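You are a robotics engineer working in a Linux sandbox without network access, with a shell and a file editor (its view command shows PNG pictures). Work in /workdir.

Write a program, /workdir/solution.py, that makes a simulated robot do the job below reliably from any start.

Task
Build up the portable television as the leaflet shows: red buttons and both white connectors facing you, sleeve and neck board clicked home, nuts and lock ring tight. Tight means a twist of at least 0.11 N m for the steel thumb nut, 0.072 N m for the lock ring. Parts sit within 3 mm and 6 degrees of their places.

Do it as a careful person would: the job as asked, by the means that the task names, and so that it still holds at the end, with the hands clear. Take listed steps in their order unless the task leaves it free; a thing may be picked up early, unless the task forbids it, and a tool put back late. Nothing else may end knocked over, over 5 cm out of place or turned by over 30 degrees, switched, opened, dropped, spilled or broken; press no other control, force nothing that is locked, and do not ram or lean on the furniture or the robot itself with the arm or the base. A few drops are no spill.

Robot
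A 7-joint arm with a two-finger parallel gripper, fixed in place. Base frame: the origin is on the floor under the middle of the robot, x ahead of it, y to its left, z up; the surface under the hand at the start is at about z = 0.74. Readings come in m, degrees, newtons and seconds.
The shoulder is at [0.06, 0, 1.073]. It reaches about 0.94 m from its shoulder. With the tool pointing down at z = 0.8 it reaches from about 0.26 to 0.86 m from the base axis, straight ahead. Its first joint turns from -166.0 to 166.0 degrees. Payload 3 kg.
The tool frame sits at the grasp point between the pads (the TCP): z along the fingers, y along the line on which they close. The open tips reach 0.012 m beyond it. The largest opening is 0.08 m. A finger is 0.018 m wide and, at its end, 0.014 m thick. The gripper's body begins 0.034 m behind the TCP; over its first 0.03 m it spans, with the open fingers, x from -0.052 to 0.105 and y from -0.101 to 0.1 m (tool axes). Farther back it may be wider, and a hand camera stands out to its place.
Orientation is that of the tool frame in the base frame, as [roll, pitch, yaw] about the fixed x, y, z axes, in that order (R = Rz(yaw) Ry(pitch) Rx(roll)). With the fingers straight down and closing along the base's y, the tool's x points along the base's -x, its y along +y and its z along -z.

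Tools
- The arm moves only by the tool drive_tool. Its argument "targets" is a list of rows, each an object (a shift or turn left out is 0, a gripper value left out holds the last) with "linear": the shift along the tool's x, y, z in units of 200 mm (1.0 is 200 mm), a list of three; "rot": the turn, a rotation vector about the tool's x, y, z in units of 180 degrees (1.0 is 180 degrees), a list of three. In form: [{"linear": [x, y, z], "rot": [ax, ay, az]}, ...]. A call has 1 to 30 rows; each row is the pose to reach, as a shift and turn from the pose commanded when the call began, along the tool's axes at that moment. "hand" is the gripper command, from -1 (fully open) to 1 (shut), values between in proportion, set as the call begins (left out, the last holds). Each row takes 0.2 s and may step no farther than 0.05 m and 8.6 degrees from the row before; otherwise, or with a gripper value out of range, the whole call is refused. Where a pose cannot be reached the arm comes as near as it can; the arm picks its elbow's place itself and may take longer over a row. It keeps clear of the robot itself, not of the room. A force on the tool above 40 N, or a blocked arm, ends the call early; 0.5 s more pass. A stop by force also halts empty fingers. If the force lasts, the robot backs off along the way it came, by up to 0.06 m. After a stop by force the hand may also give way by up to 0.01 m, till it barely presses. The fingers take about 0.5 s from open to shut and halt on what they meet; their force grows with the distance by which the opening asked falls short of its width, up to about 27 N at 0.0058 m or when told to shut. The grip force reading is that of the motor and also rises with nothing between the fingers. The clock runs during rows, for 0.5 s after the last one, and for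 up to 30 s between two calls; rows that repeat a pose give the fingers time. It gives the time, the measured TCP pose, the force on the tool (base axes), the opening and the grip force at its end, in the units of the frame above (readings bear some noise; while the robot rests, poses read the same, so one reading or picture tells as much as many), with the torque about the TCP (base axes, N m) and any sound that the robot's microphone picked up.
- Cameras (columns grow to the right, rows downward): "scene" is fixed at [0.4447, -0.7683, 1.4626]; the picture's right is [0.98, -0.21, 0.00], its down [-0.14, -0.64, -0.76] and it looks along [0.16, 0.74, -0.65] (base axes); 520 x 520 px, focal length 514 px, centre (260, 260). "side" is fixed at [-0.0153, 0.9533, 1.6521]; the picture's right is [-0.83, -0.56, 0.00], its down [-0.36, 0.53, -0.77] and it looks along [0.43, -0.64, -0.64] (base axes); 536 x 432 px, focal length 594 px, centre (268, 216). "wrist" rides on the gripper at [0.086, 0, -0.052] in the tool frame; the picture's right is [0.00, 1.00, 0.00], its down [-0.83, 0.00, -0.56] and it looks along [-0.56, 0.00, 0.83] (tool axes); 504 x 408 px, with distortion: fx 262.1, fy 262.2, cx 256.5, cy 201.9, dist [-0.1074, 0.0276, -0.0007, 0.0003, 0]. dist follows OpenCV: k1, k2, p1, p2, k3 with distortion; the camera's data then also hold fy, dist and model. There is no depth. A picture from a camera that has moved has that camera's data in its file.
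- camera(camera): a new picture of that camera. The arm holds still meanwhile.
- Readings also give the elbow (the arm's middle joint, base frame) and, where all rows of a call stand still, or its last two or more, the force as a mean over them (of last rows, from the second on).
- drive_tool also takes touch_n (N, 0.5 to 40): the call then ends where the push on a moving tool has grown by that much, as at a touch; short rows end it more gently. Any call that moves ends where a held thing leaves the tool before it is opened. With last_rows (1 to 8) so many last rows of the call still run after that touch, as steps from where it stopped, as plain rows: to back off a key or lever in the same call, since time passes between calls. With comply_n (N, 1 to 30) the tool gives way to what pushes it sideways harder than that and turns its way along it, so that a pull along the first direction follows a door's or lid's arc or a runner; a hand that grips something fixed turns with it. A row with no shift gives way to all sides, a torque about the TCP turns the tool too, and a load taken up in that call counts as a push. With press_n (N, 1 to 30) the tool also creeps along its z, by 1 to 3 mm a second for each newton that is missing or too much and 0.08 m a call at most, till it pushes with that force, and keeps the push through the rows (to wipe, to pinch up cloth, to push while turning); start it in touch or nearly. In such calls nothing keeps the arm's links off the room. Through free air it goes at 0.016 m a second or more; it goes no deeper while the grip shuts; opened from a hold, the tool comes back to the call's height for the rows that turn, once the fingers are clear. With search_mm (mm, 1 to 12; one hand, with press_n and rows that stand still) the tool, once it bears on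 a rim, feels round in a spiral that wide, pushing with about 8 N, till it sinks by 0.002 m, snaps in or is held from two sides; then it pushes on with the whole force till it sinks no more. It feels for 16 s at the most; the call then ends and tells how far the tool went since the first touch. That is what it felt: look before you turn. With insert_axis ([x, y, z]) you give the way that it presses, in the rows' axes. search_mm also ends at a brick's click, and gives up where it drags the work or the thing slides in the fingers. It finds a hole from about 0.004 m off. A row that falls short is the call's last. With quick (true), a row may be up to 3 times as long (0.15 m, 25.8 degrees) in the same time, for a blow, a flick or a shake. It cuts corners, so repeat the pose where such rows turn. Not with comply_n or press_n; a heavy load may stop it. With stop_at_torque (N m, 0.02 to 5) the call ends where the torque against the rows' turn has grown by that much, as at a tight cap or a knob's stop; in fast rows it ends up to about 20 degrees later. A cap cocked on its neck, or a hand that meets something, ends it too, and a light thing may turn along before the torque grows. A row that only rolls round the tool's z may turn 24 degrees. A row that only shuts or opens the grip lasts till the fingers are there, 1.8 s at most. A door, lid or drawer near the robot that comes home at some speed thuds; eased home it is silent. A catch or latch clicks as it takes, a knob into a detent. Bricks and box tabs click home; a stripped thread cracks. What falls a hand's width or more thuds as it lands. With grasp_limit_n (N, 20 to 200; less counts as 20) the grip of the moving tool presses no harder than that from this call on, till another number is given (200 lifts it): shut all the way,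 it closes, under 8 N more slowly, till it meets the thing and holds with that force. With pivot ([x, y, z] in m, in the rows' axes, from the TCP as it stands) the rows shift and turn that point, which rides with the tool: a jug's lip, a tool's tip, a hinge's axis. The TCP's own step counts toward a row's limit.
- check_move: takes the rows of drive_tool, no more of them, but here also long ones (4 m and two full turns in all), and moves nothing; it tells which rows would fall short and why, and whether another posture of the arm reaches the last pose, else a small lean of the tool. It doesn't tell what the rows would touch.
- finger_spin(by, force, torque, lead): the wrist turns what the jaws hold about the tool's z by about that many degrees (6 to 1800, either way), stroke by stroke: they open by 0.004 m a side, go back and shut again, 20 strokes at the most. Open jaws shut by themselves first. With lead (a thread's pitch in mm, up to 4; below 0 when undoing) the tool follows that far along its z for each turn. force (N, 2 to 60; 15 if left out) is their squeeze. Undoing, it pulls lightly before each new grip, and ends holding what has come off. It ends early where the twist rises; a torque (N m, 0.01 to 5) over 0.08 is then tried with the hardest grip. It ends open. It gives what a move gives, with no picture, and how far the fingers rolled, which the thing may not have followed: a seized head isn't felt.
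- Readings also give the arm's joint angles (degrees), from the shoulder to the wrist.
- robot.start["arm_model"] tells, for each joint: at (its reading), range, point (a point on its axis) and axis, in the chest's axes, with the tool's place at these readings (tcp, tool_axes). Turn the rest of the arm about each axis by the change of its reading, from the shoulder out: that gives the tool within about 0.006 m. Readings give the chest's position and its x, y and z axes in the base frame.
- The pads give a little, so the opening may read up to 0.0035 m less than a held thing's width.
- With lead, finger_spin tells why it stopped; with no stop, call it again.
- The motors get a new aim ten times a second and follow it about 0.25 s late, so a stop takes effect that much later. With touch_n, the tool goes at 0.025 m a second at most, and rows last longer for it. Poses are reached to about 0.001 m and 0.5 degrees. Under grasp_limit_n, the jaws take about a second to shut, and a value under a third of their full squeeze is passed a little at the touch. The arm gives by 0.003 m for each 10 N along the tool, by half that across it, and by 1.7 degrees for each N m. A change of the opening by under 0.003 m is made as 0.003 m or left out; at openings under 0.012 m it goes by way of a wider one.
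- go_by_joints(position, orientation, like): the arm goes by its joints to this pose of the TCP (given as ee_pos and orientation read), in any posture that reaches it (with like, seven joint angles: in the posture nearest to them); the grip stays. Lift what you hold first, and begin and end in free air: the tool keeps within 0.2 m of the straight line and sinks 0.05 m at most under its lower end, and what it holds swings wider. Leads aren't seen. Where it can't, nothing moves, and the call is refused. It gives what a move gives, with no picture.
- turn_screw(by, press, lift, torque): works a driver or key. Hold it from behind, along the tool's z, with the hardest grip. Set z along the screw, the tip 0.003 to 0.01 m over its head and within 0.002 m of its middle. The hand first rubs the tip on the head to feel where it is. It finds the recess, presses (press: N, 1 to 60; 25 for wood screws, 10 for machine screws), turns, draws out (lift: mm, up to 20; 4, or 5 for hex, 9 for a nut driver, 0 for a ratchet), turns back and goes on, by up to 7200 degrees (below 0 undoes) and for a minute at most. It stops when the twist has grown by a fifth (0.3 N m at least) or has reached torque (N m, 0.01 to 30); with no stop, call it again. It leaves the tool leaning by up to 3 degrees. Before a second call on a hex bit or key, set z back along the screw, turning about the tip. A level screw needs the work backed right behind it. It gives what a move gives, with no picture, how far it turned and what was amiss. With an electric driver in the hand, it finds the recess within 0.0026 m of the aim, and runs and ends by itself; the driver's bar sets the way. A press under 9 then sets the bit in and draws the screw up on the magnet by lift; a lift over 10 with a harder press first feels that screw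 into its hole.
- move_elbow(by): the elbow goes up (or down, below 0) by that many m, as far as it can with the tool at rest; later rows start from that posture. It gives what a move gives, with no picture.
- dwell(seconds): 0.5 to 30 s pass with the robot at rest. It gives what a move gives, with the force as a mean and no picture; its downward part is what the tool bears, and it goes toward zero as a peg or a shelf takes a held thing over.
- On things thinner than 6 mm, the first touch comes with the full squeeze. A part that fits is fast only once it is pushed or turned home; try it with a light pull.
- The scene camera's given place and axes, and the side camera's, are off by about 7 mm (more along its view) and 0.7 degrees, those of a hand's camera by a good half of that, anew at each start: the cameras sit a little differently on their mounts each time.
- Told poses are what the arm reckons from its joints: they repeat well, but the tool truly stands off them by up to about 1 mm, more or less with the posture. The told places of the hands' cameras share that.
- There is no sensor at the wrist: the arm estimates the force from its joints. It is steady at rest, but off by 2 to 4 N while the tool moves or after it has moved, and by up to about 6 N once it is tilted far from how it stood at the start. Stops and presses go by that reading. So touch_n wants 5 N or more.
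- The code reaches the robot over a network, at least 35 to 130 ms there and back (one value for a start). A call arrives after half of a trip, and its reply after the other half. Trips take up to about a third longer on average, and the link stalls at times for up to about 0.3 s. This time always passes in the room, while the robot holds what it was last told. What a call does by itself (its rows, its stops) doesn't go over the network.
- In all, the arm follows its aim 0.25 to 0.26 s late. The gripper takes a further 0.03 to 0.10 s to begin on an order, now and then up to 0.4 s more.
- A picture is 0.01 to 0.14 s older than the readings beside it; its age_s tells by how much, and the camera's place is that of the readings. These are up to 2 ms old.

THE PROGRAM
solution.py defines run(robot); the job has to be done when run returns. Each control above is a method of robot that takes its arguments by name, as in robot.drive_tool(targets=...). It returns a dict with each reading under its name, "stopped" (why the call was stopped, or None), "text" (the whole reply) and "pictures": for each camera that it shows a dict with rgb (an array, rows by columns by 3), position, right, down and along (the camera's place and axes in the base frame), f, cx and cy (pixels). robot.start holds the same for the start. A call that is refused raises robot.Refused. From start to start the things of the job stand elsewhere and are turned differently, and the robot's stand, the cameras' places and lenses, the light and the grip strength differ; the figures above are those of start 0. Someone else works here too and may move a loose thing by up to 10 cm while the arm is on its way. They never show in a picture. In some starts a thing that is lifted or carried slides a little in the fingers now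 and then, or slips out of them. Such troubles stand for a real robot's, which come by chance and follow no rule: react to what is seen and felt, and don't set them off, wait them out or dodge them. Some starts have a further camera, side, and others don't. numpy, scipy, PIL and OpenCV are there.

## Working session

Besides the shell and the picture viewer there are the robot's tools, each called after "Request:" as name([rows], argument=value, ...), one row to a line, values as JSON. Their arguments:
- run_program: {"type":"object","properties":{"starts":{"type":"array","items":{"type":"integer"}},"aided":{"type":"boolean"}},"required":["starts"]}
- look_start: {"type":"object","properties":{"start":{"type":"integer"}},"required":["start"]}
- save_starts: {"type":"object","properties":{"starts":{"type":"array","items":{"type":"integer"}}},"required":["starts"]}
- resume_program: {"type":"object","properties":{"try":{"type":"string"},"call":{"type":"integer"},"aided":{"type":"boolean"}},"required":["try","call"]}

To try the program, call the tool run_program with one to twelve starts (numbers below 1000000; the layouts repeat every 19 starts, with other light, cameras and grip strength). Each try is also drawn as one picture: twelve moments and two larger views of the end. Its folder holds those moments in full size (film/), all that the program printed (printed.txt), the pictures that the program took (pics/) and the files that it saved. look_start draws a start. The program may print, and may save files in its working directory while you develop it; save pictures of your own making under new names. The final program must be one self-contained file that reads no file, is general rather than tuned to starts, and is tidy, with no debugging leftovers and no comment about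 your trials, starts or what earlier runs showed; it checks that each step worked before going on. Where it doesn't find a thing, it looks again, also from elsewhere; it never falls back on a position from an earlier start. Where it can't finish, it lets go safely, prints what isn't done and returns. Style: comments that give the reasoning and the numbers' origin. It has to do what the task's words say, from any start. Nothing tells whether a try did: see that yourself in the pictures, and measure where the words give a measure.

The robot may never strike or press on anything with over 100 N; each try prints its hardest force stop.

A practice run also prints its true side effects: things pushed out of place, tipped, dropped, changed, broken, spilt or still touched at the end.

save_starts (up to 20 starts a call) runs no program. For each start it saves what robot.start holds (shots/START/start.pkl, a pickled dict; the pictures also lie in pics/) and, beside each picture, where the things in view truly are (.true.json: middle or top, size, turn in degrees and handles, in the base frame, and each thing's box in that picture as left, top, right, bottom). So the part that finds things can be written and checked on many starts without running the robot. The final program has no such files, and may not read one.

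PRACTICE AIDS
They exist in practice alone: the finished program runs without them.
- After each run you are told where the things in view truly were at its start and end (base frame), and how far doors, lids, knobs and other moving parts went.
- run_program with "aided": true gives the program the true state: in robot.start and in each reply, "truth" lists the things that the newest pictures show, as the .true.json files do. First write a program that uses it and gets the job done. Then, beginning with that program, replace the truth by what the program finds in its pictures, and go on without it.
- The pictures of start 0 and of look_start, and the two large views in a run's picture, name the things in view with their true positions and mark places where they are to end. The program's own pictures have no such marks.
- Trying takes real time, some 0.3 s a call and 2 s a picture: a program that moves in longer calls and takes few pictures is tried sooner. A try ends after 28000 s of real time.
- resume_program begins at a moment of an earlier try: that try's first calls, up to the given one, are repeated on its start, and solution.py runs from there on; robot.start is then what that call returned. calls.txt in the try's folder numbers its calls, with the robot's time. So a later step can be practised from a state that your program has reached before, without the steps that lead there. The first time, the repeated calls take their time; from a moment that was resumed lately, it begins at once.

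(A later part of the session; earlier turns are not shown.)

Request:
run_program(starts=[399990,399991,399992,399994,399995,399996,399997,399999,400000,400003,400004,400006])

```text
start 399990: the program ran to its end; ended at 1047 s after 694 calls; force stops 0; side effects: none; picture: runs/056_start399990/film.png
truly, at the start (base frame, m): oval speaker middle [0.934, 0.036, 0.754], turned -17.0 degrees; button board middle [0.711, -0.37, 0.768], turned -90.0 degrees; degaussing loop middle [0.533, 0.208, 0.744], turned -56.0 degrees; deflection yoke middle [0.76, 0.194, 0.766], turned 46.0 degrees; yoke clamp middle [0.786, -0.418, 0.745], turned 41.0 degrees; purity ring middle [0.635, -0.41, 0.761], turned -90.0 degrees; purity ring middle [0.555, -0.34, 0.761], turned -90.0 degrees; four-pole ring middle [0.555, -0.48, 0.761], turned -90.0 degrees; four-pole ring middle [0.635, -0.34, 0.761], turned -90.0 degrees; six-pole ring middle [0.555, -0.41, 0.761], turned -90.0 degrees; six-pole ring middle [0.635, -0.48, 0.761], turned -90.0 degrees; steel thumb nut middle [0.745, 0.112, 0.748], turned -80.0 degrees; steel thumb nut middle [0.785, -0.218, 0.748], turned 165.0 degrees; magnet sleeve middle [0.465, -0.341, 0.755], turned -4.0 degrees; lock ring middle [0.674, -0.54, 0.745], turned 105.0 degrees; neck board middle [0.816, -0.023, 0.751], turned 44.0 degrees
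truly, at the end (base frame, m): oval speaker middle [0.625, -0.225, 0.766], turned -90.0 degrees; button board middle [0.529, -0.08, 0.764], turned -90.0 degrees; degaussing loop middle [0.625, -0.081, 0.784], turned -90.0 degrees; deflection yoke middle [0.625, -0.08, 0.888], turned -90.0 degrees; yoke clamp middle [0.625, -0.084, 0.907], turned -89.0 degrees; purity ring middle [0.626, -0.08, 0.92], turned -90.0 degrees; purity ring middle [0.625, -0.081, 0.922], turned -91.0 degrees; four-pole ring middle [0.625, -0.081, 0.925], turned -91.0 degrees; four-pole ring middle [0.626, -0.081, 0.928], turned -91.0 degrees; six-pole ring middle [0.625, -0.081, 0.933], turned -91.0 degrees; six-pole ring middle [0.625, -0.081, 0.931], turned -91.0 degrees; steel thumb nut middle [0.575, -0.225, 0.762], turned -43.0 degrees; steel thumb nut middle [0.675, -0.225, 0.762], turned -123.0 degrees; magnet sleeve middle [0.625, -0.08, 0.929], turned 102.0 degrees; lock ring middle [0.625, -0.08, 0.94], turned 65.0 degrees; neck board middle [0.625, -0.08, 0.973], turned -90.0 degrees
end 1047 s, 69 pictures

start 399991: the program ran to its end; ended at 1061 s after 723 calls; force stops 0; side effects: none; picture: runs/056_start399991/film.png
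truly, at the start (base frame, m): oval speaker middle [0.776, 0.258, 0.754], turned 2.0 degrees; button board middle [0.711, -0.17, 0.768], turned -90.0 degrees; degaussing loop middle [0.552, 0.379, 0.744], turned -13.0 degrees; deflection yoke middle [0.887, 0.215, 0.766], turned -38.0 degrees; yoke clamp middle [0.781, -0.04, 0.745], turned -66.0 degrees; purity ring middle [0.635, -0.21, 0.761], turned -90.0 degrees; purity ring middle [0.555, -0.14, 0.761], turned -90.0 degrees; four-pole ring middle [0.555, -0.28, 0.761], turned -90.0 degrees; four-pole ring middle [0.635, -0.14, 0.761], turned -90.0 degrees; six-pole ring middle [0.555, -0.21, 0.761], turned -90.0 degrees; six-pole ring middle [0.635, -0.28, 0.761], turned -90.0 degrees; steel thumb nut middle [0.784, -0.235, 0.748], turned -13.0 degrees; steel thumb nut middle [0.803, 0.161, 0.748], turned 172.0 degrees; magnet sleeve middle [0.629, -0.35, 0.755], turned 52.0 degrees; lock ring middle [0.449, -0.325, 0.745], turned -74.0 degrees; neck board middle [0.792, 0.385, 0.751], turned 80.0 degrees
truly, at the end (base frame, m): oval speaker middle [0.624, -0.025, 0.766], turned 90.0 degrees; button board middle [0.528, 0.12, 0.764], turned -90.0 degrees; degaussing loop middle [0.623, 0.119, 0.784], turned -90.0 degrees; deflection yoke middle [0.624, 0.119, 0.888], turned -90.0 degrees; yoke clamp middle [0.624, 0.115, 0.907], turned -90.0 degrees; purity ring middle [0.625, 0.119, 0.92], turned -90.0 degrees; purity ring middle [0.624, 0.119, 0.922], turned -90.0 degrees; four-pole ring middle [0.624, 0.119, 0.928], turned -90.0 degrees; four-pole ring middle [0.624, 0.119, 0.925], turned -90.0 degrees; six-pole ring middle [0.624, 0.119, 0.933], turned -90.0 degrees; six-pole ring middle [0.624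, 0.119, 0.931], turned -90.0 degrees; steel thumb nut middle [0.674, -0.026, 0.762], turned 63.0 degrees; steel thumb nut middle [0.574, -0.025, 0.762], turned -77.0 degrees; magnet sleeve middle [0.624, 0.119, 0.929], turned 142.0 degrees; lock ring middle [0.624, 0.119, 0.94], turned 18.0 degrees; neck board middle [0.624, 0.119, 0.973], turned -90.0 degrees
neck board: it is not where it was
end 1061 s, 82 pictures

start 399992: the program ran to its end; ended at 1089 s after 707 calls; force stops 0; side effects: none; picture: runs/056_start399992/film.png
truly, at the start (base frame, m): oval speaker middle [0.694, 0.32, 0.754], turned 165.0 degrees; button board middle [0.711, -0.27, 0.768], turned -90.0 degrees; degaussing loop middle [0.539, 0.321, 0.744], turned 82.0 degrees; deflection yoke middle [0.828, 0.239, 0.766], turned 165.0 degrees; yoke clamp middle [0.365, -0.234, 0.745], turned 117.0 degrees; purity ring middle [0.635, -0.31, 0.761], turned -90.0 degrees; purity ring middle [0.555, -0.24, 0.761], turned -90.0 degrees; four-pole ring middle [0.555, -0.38, 0.761], turned -90.0 degrees; four-pole ring middle [0.634, -0.24, 0.761], turned -93.0 degrees; six-pole ring middle [0.554, -0.31, 0.761], turned -92.0 degrees; six-pole ring middle [0.635, -0.38, 0.761], turned -90.0 degrees; steel thumb nut middle [0.773, 0.079, 0.748], turned -135.0 degrees; steel thumb nut middle [0.584, -0.441, 0.748], turned -151.0 degrees; magnet sleeve middle [0.763, -0.398, 0.755], turned -84.0 degrees; lock ring middle [0.487, -0.439, 0.745], turned -4.0 degrees; neck board middle [0.439, -0.052, 0.751], turned 61.0 degrees
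truly, at the end (base frame, m): oval speaker middle [0.626, -0.125, 0.766], turned -90.0 degrees; button board middle [0.529, 0.02, 0.764], turned -90.0 degrees; degaussing loop middle [0.626, 0.019, 0.784], turned 89.0 degrees; deflection yoke middle [0.626, 0.019, 0.888], turned -90.0 degrees; yoke clamp middle [0.626, 0.015, 0.907], turned -90.0 degrees; purity ring middle [0.625, 0.02, 0.92], turned -91.0 degrees; purity ring middle [0.625, 0.02, 0.922], turned -90.0 degrees; four-pole ring middle [0.625, 0.02, 0.925], turned -90.0 degrees; four-pole ring middle [0.626, 0.02, 0.928], turned -90.0 degrees; six-pole ring middle [0.626, 0.02, 0.933], turned -90.0 degrees; six-pole ring middle [0.626, 0.02, 0.931], turned -90.0 degrees; steel thumb nut middle [0.575, -0.125, 0.762], turned -3.0 degrees; steel thumb nut middle [0.675, -0.125, 0.762], turned -120.0 degrees; magnet sleeve middle [0.625, 0.02, 0.929], turned 156.0 degrees; lock ring middle [0.625, 0.02, 0.94], turned 103.0 degrees; neck board middle [0.625, 0.02, 0.973], turned -90.0 degrees
end 1088 s, 68 pictures

start 399994: the program ran to its end; ended at 1088 s after 734 calls; force stops 0; side effects: none; picture: runs/056_start399994/film.png
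truly, at the start (base frame, m): oval speaker middle [0.919, 0.053, 0.754], turned -166.0 degrees; button board middle [0.711, -0.37, 0.768], turned -90.0 degrees; degaussing loop middle [0.531, 0.168, 0.744], turned -95.0 degrees; deflection yoke middle [0.747, 0.208, 0.766], turned -166.0 degrees; yoke clamp middle [0.778, -0.287, 0.745], turned -78.0 degrees; purity ring middle [0.635, -0.41, 0.761], turned -90.0 degrees; purity ring middle [0.555, -0.34, 0.761], turned -90.0 degrees; four-pole ring middle [0.555, -0.48, 0.761], turned -90.0 degrees; four-pole ring middle [0.635, -0.34, 0.761], turned -90.0 degrees; six-pole ring middle [0.555, -0.41, 0.761], turned -90.0 degrees; six-pole ring middle [0.635, -0.48, 0.761], turned -90.0 degrees; steel thumb nut middle [0.474, -0.24, 0.748], turned -157.0 degrees; steel thumb nut middle [0.776, -0.142, 0.748], turned -161.0 degrees; magnet sleeve middle [0.788, -0.45, 0.755], turned -110.0 degrees; lock ring middle [0.61, -0.564, 0.745], turned 23.0 degrees; neck board middle [0.824, 0.061, 0.751], turned 180.0 degrees
truly, at the end (base frame, m): oval speaker middle [0.625, -0.225, 0.766], turned 90.0 degrees; button board middle [0.529, -0.08, 0.764], turned -90.0 degrees; degaussing loop middle [0.625, -0.082, 0.784], turned -91.0 degrees; deflection yoke middle [0.625, -0.082, 0.888], turned -90.0 degrees; yoke clamp middle [0.625, -0.085, 0.907], turned -90.0 degrees; purity ring middle [0.625, -0.081, 0.92], turned -90.0 degrees; purity ring middle [0.625, -0.081, 0.922], turned -91.0 degrees; four-pole ring middle [0.624, -0.081, 0.925], turned -90.0 degrees; four-pole ring middle [0.625, -0.081, 0.928], turned -90.0 degrees; six-pole ring middle [0.625, -0.081, 0.933], turned -91.0 degrees; six-pole ring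 middle [0.625, -0.081, 0.931], turned -91.0 degrees; steel thumb nut middle [0.674, -0.226, 0.762], turned -73.0 degrees; steel thumb nut middle [0.574, -0.226, 0.762], turned -94.0 degrees; magnet sleeve middle [0.625, -0.081, 0.929], turned -170.0 degrees; lock ring middle [0.625, -0.081, 0.94], turned 129.0 degrees; neck board middle [0.625, -0.081, 0.973], turned -90.0 degrees
clamp: it is not where it was
end 1088 s, 82 pictures

start 399995: the program ran to its end; ended at 1179 s after 774 calls; force stops 0; side effects: none; picture: runs/056_start399995/film.png
truly, at the start (base frame, m): oval speaker middle [0.764, 0.184, 0.754], turned -84.0 degrees; button board middle [0.711, -0.27, 0.768], turned -90.0 degrees; degaussing loop middle [0.548, 0.351, 0.744], turned 70.0 degrees; deflection yoke middle [0.799, 0.334, 0.766], turned -66.0 degrees; yoke clamp middle [0.709, -0.449, 0.745], turned 168.0 degrees; purity ring middle [0.635, -0.31, 0.761], turned -90.0 degrees; purity ring middle [0.555, -0.24, 0.761], turned -90.0 degrees; four-pole ring middle [0.555, -0.38, 0.761], turned -90.0 degrees; four-pole ring middle [0.635, -0.24, 0.761], turned -90.0 degrees; six-pole ring middle [0.555, -0.31, 0.761], turned -90.0 degrees; six-pole ring middle [0.635, -0.38, 0.761], turned -90.0 degrees; steel thumb nut middle [0.479, -0.222, 0.748], turned -128.0 degrees; steel thumb nut middle [0.418, -0.013, 0.748], turned 149.0 degrees; magnet sleeve middle [0.765, -0.319, 0.755], turned 20.0 degrees; lock ring middle [0.356, -0.273, 0.745], turned 162.0 degrees; neck board middle [0.885, 0.165, 0.751], turned -60.0 degrees
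truly, at the end (base frame, m): oval speaker middle [0.625, -0.125, 0.766], turned -90.0 degrees; button board middle [0.529, 0.02, 0.764], turned -90.0 degrees; degaussing loop middle [0.624, 0.02, 0.784], turned -90.0 degrees; deflection yoke middle [0.625, 0.02, 0.888], turned -89.0 degrees; yoke clamp middle [0.625, 0.016, 0.907], turned -90.0 degrees; purity ring middle [0.625, 0.02, 0.92], turned -90.0 degrees; purity ring middle [0.625, 0.02, 0.922], turned -90.0 degrees; four-pole ring middle [0.625, 0.021, 0.928], turned -90.0 degrees; four-pole ring middle [0.625, 0.02, 0.925], turned -90.0 degrees; six-pole ring middle [0.625, 0.021, 0.931], turned -90.0 degrees; six-pole ring middle [0.625, 0.021, 0.933], turned -90.0 degrees; steel thumb nut middle [0.575, -0.125, 0.762], turned -42.0 degrees; steel thumb nut middle [0.675, -0.125, 0.762], turned -156.0 degrees; magnet sleeve middle [0.625, 0.02, 0.929], turned 125.0 degrees; lock ring middle [0.625, 0.02, 0.94], turned -92.0 degrees; neck board middle [0.625, 0.02, 0.973], turned -90.0 degrees
yoke: it is not where it was
yoke: it slipped from the fingers
end 1179 s, 97 pictures

start 399996: the program ran to its end; ended at 1042 s after 677 calls; force stops 0; side effects: none; picture: runs/056_start399996/film.png
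truly, at the start (base frame, m): oval speaker middle [0.767, 0.224, 0.754], turned -95.0 degrees; button board middle [0.711, -0.27, 0.768], turned -90.0 degrees; degaussing loop middle [0.532, 0.289, 0.744], turned 34.0 degrees; deflection yoke middle [0.725, 0.329, 0.766], turned 138.0 degrees; yoke clamp middle [0.778, -0.235, 0.745], turned -97.0 degrees; purity ring middle [0.635, -0.31, 0.761], turned -90.0 degrees; purity ring middle [0.555, -0.24, 0.761], turned -90.0 degrees; four-pole ring middle [0.555, -0.38, 0.761], turned -90.0 degrees; four-pole ring middle [0.635, -0.24, 0.761], turned -90.0 degrees; six-pole ring middle [0.555, -0.31, 0.761], turned -90.0 degrees; six-pole ring middle [0.635, -0.38, 0.761], turned -90.0 degrees; steel thumb nut middle [0.79, 0.077, 0.748], turned 86.0 degrees; steel thumb nut middle [0.774, -0.313, 0.748], turned 52.0 degrees; magnet sleeve middle [0.784, -0.115, 0.755], turned -53.0 degrees; lock ring middle [0.767, -0.443, 0.745], turned -98.0 degrees; neck board middle [0.87, 0.09, 0.751], turned 49.0 degrees
truly, at the end (base frame, m): oval speaker middle [0.625, -0.124, 0.766], turned -90.0 degrees; button board middle [0.529, 0.02, 0.764], turned -90.0 degrees; degaussing loop middle [0.624, 0.021, 0.784], turned -90.0 degrees; deflection yoke middle [0.626, 0.02, 0.888], turned -90.0 degrees; yoke clamp middle [0.625, 0.016, 0.907], turned -90.0 degrees; purity ring middle [0.626, 0.02, 0.92], turned -90.0 degrees; purity ring middle [0.626, 0.02, 0.922], turned -90.0 degrees; four-pole ring middle [0.626, 0.02, 0.928], turned -90.0 degrees; four-pole ring middle [0.626, 0.02, 0.925], turned -90.0 degrees; six-pole ring middle [0.626, 0.02, 0.933], turned -90.0 degrees; six-pole ring middle [0.626, 0.02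, 0.931], turned -90.0 degrees; steel thumb nut middle [0.575, -0.125, 0.762], turned -155.0 degrees; steel thumb nut middle [0.675, -0.125, 0.762], turned 121.0 degrees; magnet sleeve middle [0.625, 0.02, 0.929], turned 37.0 degrees; lock ring middle [0.625, 0.02, 0.94], turned 158.0 degrees; neck board middle [0.625, 0.02, 0.973], turned -90.0 degrees
end 1042 s, 68 pictures

start 399997: the program ran to its end; ended at 1069 s after 717 calls; force stops 0; side effects: none; picture: runs/056_start399997/film.png
truly, at the start (base frame, m): oval speaker middle [0.939, 0.078, 0.754], turned 168.0 degrees; button board middle [0.711, -0.37, 0.768], turned -90.0 degrees; degaussing loop middle [0.577, 0.163, 0.744], turned 79.0 degrees; deflection yoke middle [0.748, 0.255, 0.766], turned -90.0 degrees; yoke clamp middle [0.615, -0.545, 0.745], turned 90.0 degrees; purity ring middle [0.635, -0.41, 0.761], turned -90.0 degrees; purity ring middle [0.555, -0.34, 0.761], turned -90.0 degrees; four-pole ring middle [0.555, -0.48, 0.761], turned -90.0 degrees; four-pole ring middle [0.635, -0.34, 0.761], turned -90.0 degrees; six-pole ring middle [0.555, -0.41, 0.761], turned -90.0 degrees; six-pole ring middle [0.635, -0.48, 0.761], turned -90.0 degrees; steel thumb nut middle [0.766, -0.29, 0.748], turned -111.0 degrees; steel thumb nut middle [0.769, -0.356, 0.748], turned -6.0 degrees; magnet sleeve middle [0.792, -0.429, 0.755], turned -93.0 degrees; lock ring middle [0.752, -0.543, 0.745], turned -83.0 degrees; neck board middle [0.834, 0.032, 0.751], turned 139.0 degrees
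truly, at the end (base frame, m): oval speaker middle [0.625, -0.225, 0.766], turned 90.0 degrees; button board middle [0.529, -0.08, 0.764], turned -90.0 degrees; degaussing loop middle [0.627, -0.081, 0.784], turned 90.0 degrees; deflection yoke middle [0.626, -0.08, 0.888], turned -90.0 degrees; yoke clamp middle [0.625, -0.084, 0.907], turned -91.0 degrees; purity ring middle [0.625, -0.081, 0.92], turned -91.0 degrees; purity ring middle [0.625, -0.08, 0.922], turned -90.0 degrees; four-pole ring middle [0.625, -0.08, 0.925], turned -91.0 degrees; four-pole ring middle [0.625, -0.08, 0.928], turned -91.0 degrees; six-pole ring middle [0.625, -0.08, 0.933], turned -90.0 degrees; six-pole ring middle [0.625, -0.08, 0.931], turned -90.0 degrees; steel thumb nut middle [0.675, -0.225, 0.762], turned -45.0 degrees; steel thumb nut middle [0.575, -0.225, 0.762], turned 78.0 degrees; magnet sleeve middle [0.625, -0.08, 0.929], turned -168.0 degrees; lock ring middle [0.625, -0.08, 0.94], turned -98.0 degrees; neck board middle [0.625, -0.08, 0.973], turned -90.0 degrees
end 1068 s, 68 pictures

start 399999: the program ran to its end; ended at 1155 s after 728 calls; force stops 0; side effects: none; picture: runs/056_start399999/film.png
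truly, at the start (base frame, m): oval speaker middle [0.723, 0.157, 0.754], turned -171.0 degrees; button board middle [0.711, -0.37, 0.768], turned -90.0 degrees; degaussing loop middle [0.54, 0.203, 0.744], turned 99.0 degrees; deflection yoke middle [0.711, 0.295, 0.766], turned 142.0 degrees; yoke clamp middle [0.772, -0.142, 0.745], turned 47.0 degrees; purity ring middle [0.635, -0.41, 0.761], turned -90.0 degrees; purity ring middle [0.555, -0.34, 0.761], turned -90.0 degrees; four-pole ring middle [0.555, -0.48, 0.761], turned -90.0 degrees; four-pole ring middle [0.635, -0.34, 0.761], turned -90.0 degrees; six-pole ring middle [0.555, -0.41, 0.761], turned -90.0 degrees; six-pole ring middle [0.635, -0.48, 0.761], turned -90.0 degrees; steel thumb nut middle [0.637, -0.297, 0.748], turned 34.0 degrees; steel thumb nut middle [0.77, -0.213, 0.748], turned -143.0 degrees; magnet sleeve middle [0.626, -0.538, 0.755], turned 9.0 degrees; lock ring middle [0.763, -0.395, 0.745], turned -57.0 degrees; neck board middle [0.79, -0.002, 0.751], turned -43.0 degrees
truly, at the end (base frame, m): oval speaker middle [0.626, -0.227, 0.766], turned -90.0 degrees; button board middle [0.529, -0.082, 0.764], turned -90.0 degrees; degaussing loop middle [0.624, -0.081, 0.784], turned 90.0 degrees; deflection yoke middle [0.626, -0.081, 0.888], turned -89.0 degrees; yoke clamp middle [0.625, -0.085, 0.907], turned -90.0 degrees; purity ring middle [0.625, -0.081, 0.922], turned -94.0 degrees; purity ring middle [0.626, -0.082, 0.92], turned -95.0 degrees; four-pole ring middle [0.626, -0.081, 0.925], turned -94.0 degrees; four-pole ring middle [0.626, -0.081, 0.928], turned -94.0 degrees; six-pole ring middle [0.626, -0.082, 0.933], turned -97.0 degrees; six-pole ring middle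 [0.626, -0.082, 0.931], turned -105.0 degrees; steel thumb nut middle [0.676, -0.226, 0.762], turned 43.0 degrees; steel thumb nut middle [0.576, -0.226, 0.762], turned -87.0 degrees; magnet sleeve middle [0.625, -0.081, 0.929], turned 75.0 degrees; lock ring middle [0.625, -0.081, 0.94], turned -176.0 degrees; neck board middle [0.625, -0.081, 0.973], turned -90.0 degrees
clamp: it slipped from the fingers
end 1155 s, 81 pictures

start 400000: the program ran to its end; ended at 990 s after 681 calls; force stops 0; side effects: none; picture: runs/056_start400000/film.png
truly, at the start (base frame, m): oval speaker middle [0.858, 0.26, 0.754], turned -162.0 degrees; button board middle [0.711, -0.27, 0.768], turned -90.0 degrees; degaussing loop middle [0.551, 0.282, 0.744], turned 69.0 degrees; deflection yoke middle [0.724, 0.331, 0.766], turned 141.0 degrees; yoke clamp middle [0.789, -0.168, 0.745], turned -7.0 degrees; purity ring middle [0.637, -0.31, 0.761], turned -97.0 degrees; purity ring middle [0.555, -0.24, 0.761], turned -90.0 degrees; four-pole ring middle [0.555, -0.38, 0.761], turned -90.0 degrees; four-pole ring middle [0.635, -0.24, 0.761], turned -90.0 degrees; six-pole ring middle [0.555, -0.31, 0.761], turned -90.0 degrees; six-pole ring middle [0.635, -0.38, 0.761], turned -90.0 degrees; steel thumb nut middle [0.772, 0.103, 0.748], turned -147.0 degrees; steel thumb nut middle [0.853, 0.09, 0.748], turned 143.0 degrees; magnet sleeve middle [0.764, -0.348, 0.755], turned -153.0 degrees; lock ring middle [0.661, -0.453, 0.745], turned 15.0 degrees; neck board middle [0.787, -0.002, 0.751], turned -74.0 degrees
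truly, at the end (base frame, m): oval speaker middle [0.625, -0.126, 0.766], turned -90.0 degrees; button board middle [0.529, 0.02, 0.764], turned -90.0 degrees; degaussing loop middle [0.624, 0.02, 0.784], turned -90.0 degrees; deflection yoke middle [0.626, 0.019, 0.888], turned -90.0 degrees; yoke clamp middle [0.625, 0.015, 0.907], turned -91.0 degrees; purity ring middle [0.625, 0.019, 0.92], turned -89.0 degrees; purity ring middle [0.625, 0.019, 0.922], turned -90.0 degrees; four-pole ring middle [0.625, 0.019, 0.928], turned -90.0 degrees; four-pole ring middle [0.625, 0.019, 0.925], turned -90.0 degrees; six-pole ring middle [0.625, 0.019, 0.933], turned -90.0 degrees; six-pole ring middle [0.625, 0.019, 0.931], turned -90.0 degrees; steel thumb nut middle [0.675, -0.126, 0.762], turned -111.0 degrees; steel thumb nut middle [0.575, -0.126, 0.762], turned -177.0 degrees; magnet sleeve middle [0.625, 0.019, 0.929], turned -47.0 degrees; lock ring middle [0.625, 0.019, 0.94], turned 61.0 degrees; neck board middle [0.625, 0.019, 0.973], turned -91.0 degrees
end 990 s, 68 pictures

start 400003: the program ran to its end; ended at 1043 s after 708 calls; force stops 0; side effects: none; picture: runs/056_start400003/film.png
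truly, at the start (base frame, m): oval speaker middle [0.879, 0.045, 0.754], turned 13.0 degrees; button board middle [0.711, -0.37, 0.768], turned -90.0 degrees; degaussing loop middle [0.436, 0.155, 0.744], turned -166.0 degrees; deflection yoke middle [0.828, 0.192, 0.766], turned -102.0 degrees; yoke clamp middle [0.44, -0.424, 0.745], turned 118.0 degrees; purity ring middle [0.634, -0.409, 0.761], turned -82.0 degrees; purity ring middle [0.555, -0.34, 0.761], turned -90.0 degrees; four-pole ring middle [0.555, -0.48, 0.761], turned -90.0 degrees; four-pole ring middle [0.635, -0.34, 0.761], turned -90.0 degrees; six-pole ring middle [0.555, -0.41, 0.761], turned -90.0 degrees; six-pole ring middle [0.635, -0.48, 0.761], turned -90.0 degrees; steel thumb nut middle [0.8, -0.15, 0.748], turned 41.0 degrees; steel thumb nut middle [0.481, -0.263, 0.748], turned 126.0 degrees; magnet sleeve middle [0.793, -0.249, 0.755], turned -18.0 degrees; lock ring middle [0.699, -0.547, 0.745], turned 149.0 degrees; neck board middle [0.771, -0.089, 0.751], turned 163.0 degrees
truly, at the end (base frame, m): oval speaker middle [0.625, -0.225, 0.766], turned 90.0 degrees; button board middle [0.529, -0.08, 0.764], turned -90.0 degrees; degaussing loop middle [0.624, -0.081, 0.784], turned 90.0 degrees; deflection yoke middle [0.626, -0.081, 0.888], turned -90.0 degrees; yoke clamp middle [0.625, -0.085, 0.907], turned -90.0 degrees; purity ring middle [0.625, -0.081, 0.92], turned -90.0 degrees; purity ring middle [0.625, -0.081, 0.922], turned -90.0 degrees; four-pole ring middle [0.625, -0.081, 0.925], turned -90.0 degrees; four-pole ring middle [0.625, -0.081, 0.928], turned -90.0 degrees; six-pole ring middle [0.625, -0.081, 0.933], turned -90.0 degrees; six-pole ring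 middle [0.625, -0.081, 0.931], turned -90.0 degrees; steel thumb nut middle [0.575, -0.226, 0.762], turned 153.0 degrees; steel thumb nut middle [0.675, -0.226, 0.762], turned -149.0 degrees; magnet sleeve middle [0.625, -0.081, 0.929], turned 87.0 degrees; lock ring middle [0.625, -0.081, 0.94], turned 136.0 degrees; neck board middle [0.625, -0.081, 0.973], turned -90.0 degrees
end 1043 s, 69 pictures

start 400004: the program ran to its end; ended at 1004 s after 678 calls; force stops 0; side effects: none; picture: runs/056_start400004/film.png
truly, at the start (base frame, m): oval speaker middle [0.875, 0.239, 0.754], turned -119.0 degrees; button board middle [0.711, -0.27, 0.768], turned -90.0 degrees; degaussing loop middle [0.42, 0.272, 0.744], turned 102.0 degrees; deflection yoke middle [0.682, 0.255, 0.766], turned 106.0 degrees; yoke clamp middle [0.735, -0.43, 0.745], turned 139.0 degrees; purity ring middle [0.636, -0.309, 0.761], turned -87.0 degrees; purity ring middle [0.555, -0.24, 0.761], turned -90.0 degrees; four-pole ring middle [0.556, -0.38, 0.761], turned -88.0 degrees; four-pole ring middle [0.635, -0.24, 0.761], turned -90.0 degrees; six-pole ring middle [0.555, -0.31, 0.761], turned -90.0 degrees; six-pole ring middle [0.635, -0.38, 0.761], turned -90.0 degrees; steel thumb nut middle [0.748, 0.171, 0.748], turned -171.0 degrees; steel thumb nut middle [0.461, -0.171, 0.748], turned 29.0 degrees; magnet sleeve middle [0.451, -0.375, 0.755], turned -24.0 degrees; lock ring middle [0.632, -0.447, 0.745], turned 44.0 degrees; neck board middle [0.81, 0.12, 0.751], turned 63.0 degrees
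truly, at the end (base frame, m): oval speaker middle [0.626, -0.125, 0.766], turned 90.0 degrees; button board middle [0.53, 0.02, 0.764], turned -90.0 degrees; degaussing loop middle [0.624, 0.019, 0.784], turned 90.0 degrees; deflection yoke middle [0.626, 0.02, 0.888], turned -89.0 degrees; yoke clamp middle [0.626, 0.016, 0.907], turned -91.0 degrees; purity ring middle [0.626, 0.02, 0.92], turned -90.0 degrees; purity ring middle [0.625, 0.02, 0.922], turned -90.0 degrees; four-pole ring middle [0.626, 0.02, 0.925], turned -90.0 degrees; four-pole ring middle [0.626, 0.02, 0.928], turned -90.0 degrees; six-pole ring middle [0.626, 0.02, 0.933], turned -90.0 degrees; six-pole ring middle [0.626, 0.02, 0.931], turned -90.0 degrees; steel thumb nut middle [0.675, -0.125, 0.762], turned -149.0 degrees; steel thumb nut middle [0.575, -0.125, 0.762], turned 96.0 degrees; magnet sleeve middle [0.625, 0.02, 0.929], turned 97.0 degrees; lock ring middle [0.625, 0.02, 0.94], turned 76.0 degrees; neck board middle [0.625, 0.02, 0.973], turned -90.0 degrees
end 1004 s, 68 pictures

start 400006: the program ran to its end; ended at 1080 s after 692 calls; force stops 0; side effects: none; picture: runs/056_start400006/film.png
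truly, at the start (base frame, m): oval speaker middle [0.782, 0.156, 0.754], turned -169.0 degrees; button board middle [0.711, -0.27, 0.768], turned -90.0 degrees; degaussing loop middle [0.513, 0.346, 0.744], turned 73.0 degrees; deflection yoke middle [0.837, 0.285, 0.766], turned -11.0 degrees; yoke clamp middle [0.389, -0.046, 0.745], turned 10.0 degrees; purity ring middle [0.635, -0.31, 0.761], turned -90.0 degrees; purity ring middle [0.555, -0.24, 0.761], turned -90.0 degrees; four-pole ring middle [0.554, -0.379, 0.761], turned -92.0 degrees; four-pole ring middle [0.635, -0.24, 0.761], turned -90.0 degrees; six-pole ring middle [0.555, -0.31, 0.761], turned -90.0 degrees; six-pole ring middle [0.635, -0.38, 0.761], turned -90.0 degrees; steel thumb nut middle [0.685, 0.168, 0.748], turned 1.0 degrees; steel thumb nut middle [0.789, -0.301, 0.748], turned -29.0 degrees; magnet sleeve middle [0.492, -0.453, 0.755], turned 53.0 degrees; lock ring middle [0.787, -0.399, 0.745], turned 128.0 degrees; neck board middle [0.777, -0.018, 0.751], turned -54.0 degrees
truly, at the end (base frame, m): oval speaker middle [0.626, -0.126, 0.766], turned -90.0 degrees; button board middle [0.529, 0.019, 0.764], turned -90.0 degrees; degaussing loop middle [0.624, 0.019, 0.784], turned -90.0 degrees; deflection yoke middle [0.626, 0.02, 0.888], turned -89.0 degrees; yoke clamp middle [0.625, 0.015, 0.907], turned -90.0 degrees; purity ring middle [0.626, 0.019, 0.92], turned -90.0 degrees; purity ring middle [0.626, 0.019, 0.922], turned -90.0 degrees; four-pole ring middle [0.626, 0.019, 0.928], turned -90.0 degrees; four-pole ring middle [0.626, 0.019, 0.925], turned -90.0 degrees; six-pole ring middle [0.625, 0.019, 0.933], turned -89.0 degrees; six-pole ring middle [0.625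, 0.019, 0.931], turned -89.0 degrees; steel thumb nut middle [0.675, -0.126, 0.762], turned 176.0 degrees; steel thumb nut middle [0.575, -0.126, 0.762], turned 70.0 degrees; magnet sleeve middle [0.625, 0.019, 0.929], turned 172.0 degrees; lock ring middle [0.625, 0.019, 0.94], turned 26.0 degrees; neck board middle [0.625, 0.019, 0.973], turned -89.0 degrees
end 1080 s, 68 pictures
```

```bash
cd /workdir && ls && wc -l src/*.py && ls runs | tail -15
```

```text
an.py
ba.py
build.py
ds.py
geo.py
kin.py
learn.py
lg.py
lib0.py
lib1.py
lib2.py
lib3.py
meas.py
montage.py
mounts.json
mounts.pkl
offline.py
pics
rect.py
runs
rv.py
shots
solution.py
src
src_036
src_047
src_051
src_053
src_056
src_old
st.py
start0
t1.py
t2.py
tmp
tube.py
   14 src/0_head.py
  200 src/1_geom.py
  278 src/2_arm.py
  259 src/3_vision.py
  120 src/4_parts.py
  590 src/5_job.py
  118 src/dev.py
   49 src/t_world.py
 1628 total
054_start300001
055_start299991
055_start300004
056_start399990
056_start399991
056_start399992
056_start399994
056_start399995
056_start399996
056_start399997
056_start399999
056_start400000
056_start400003
056_start400004
056_start400006
```

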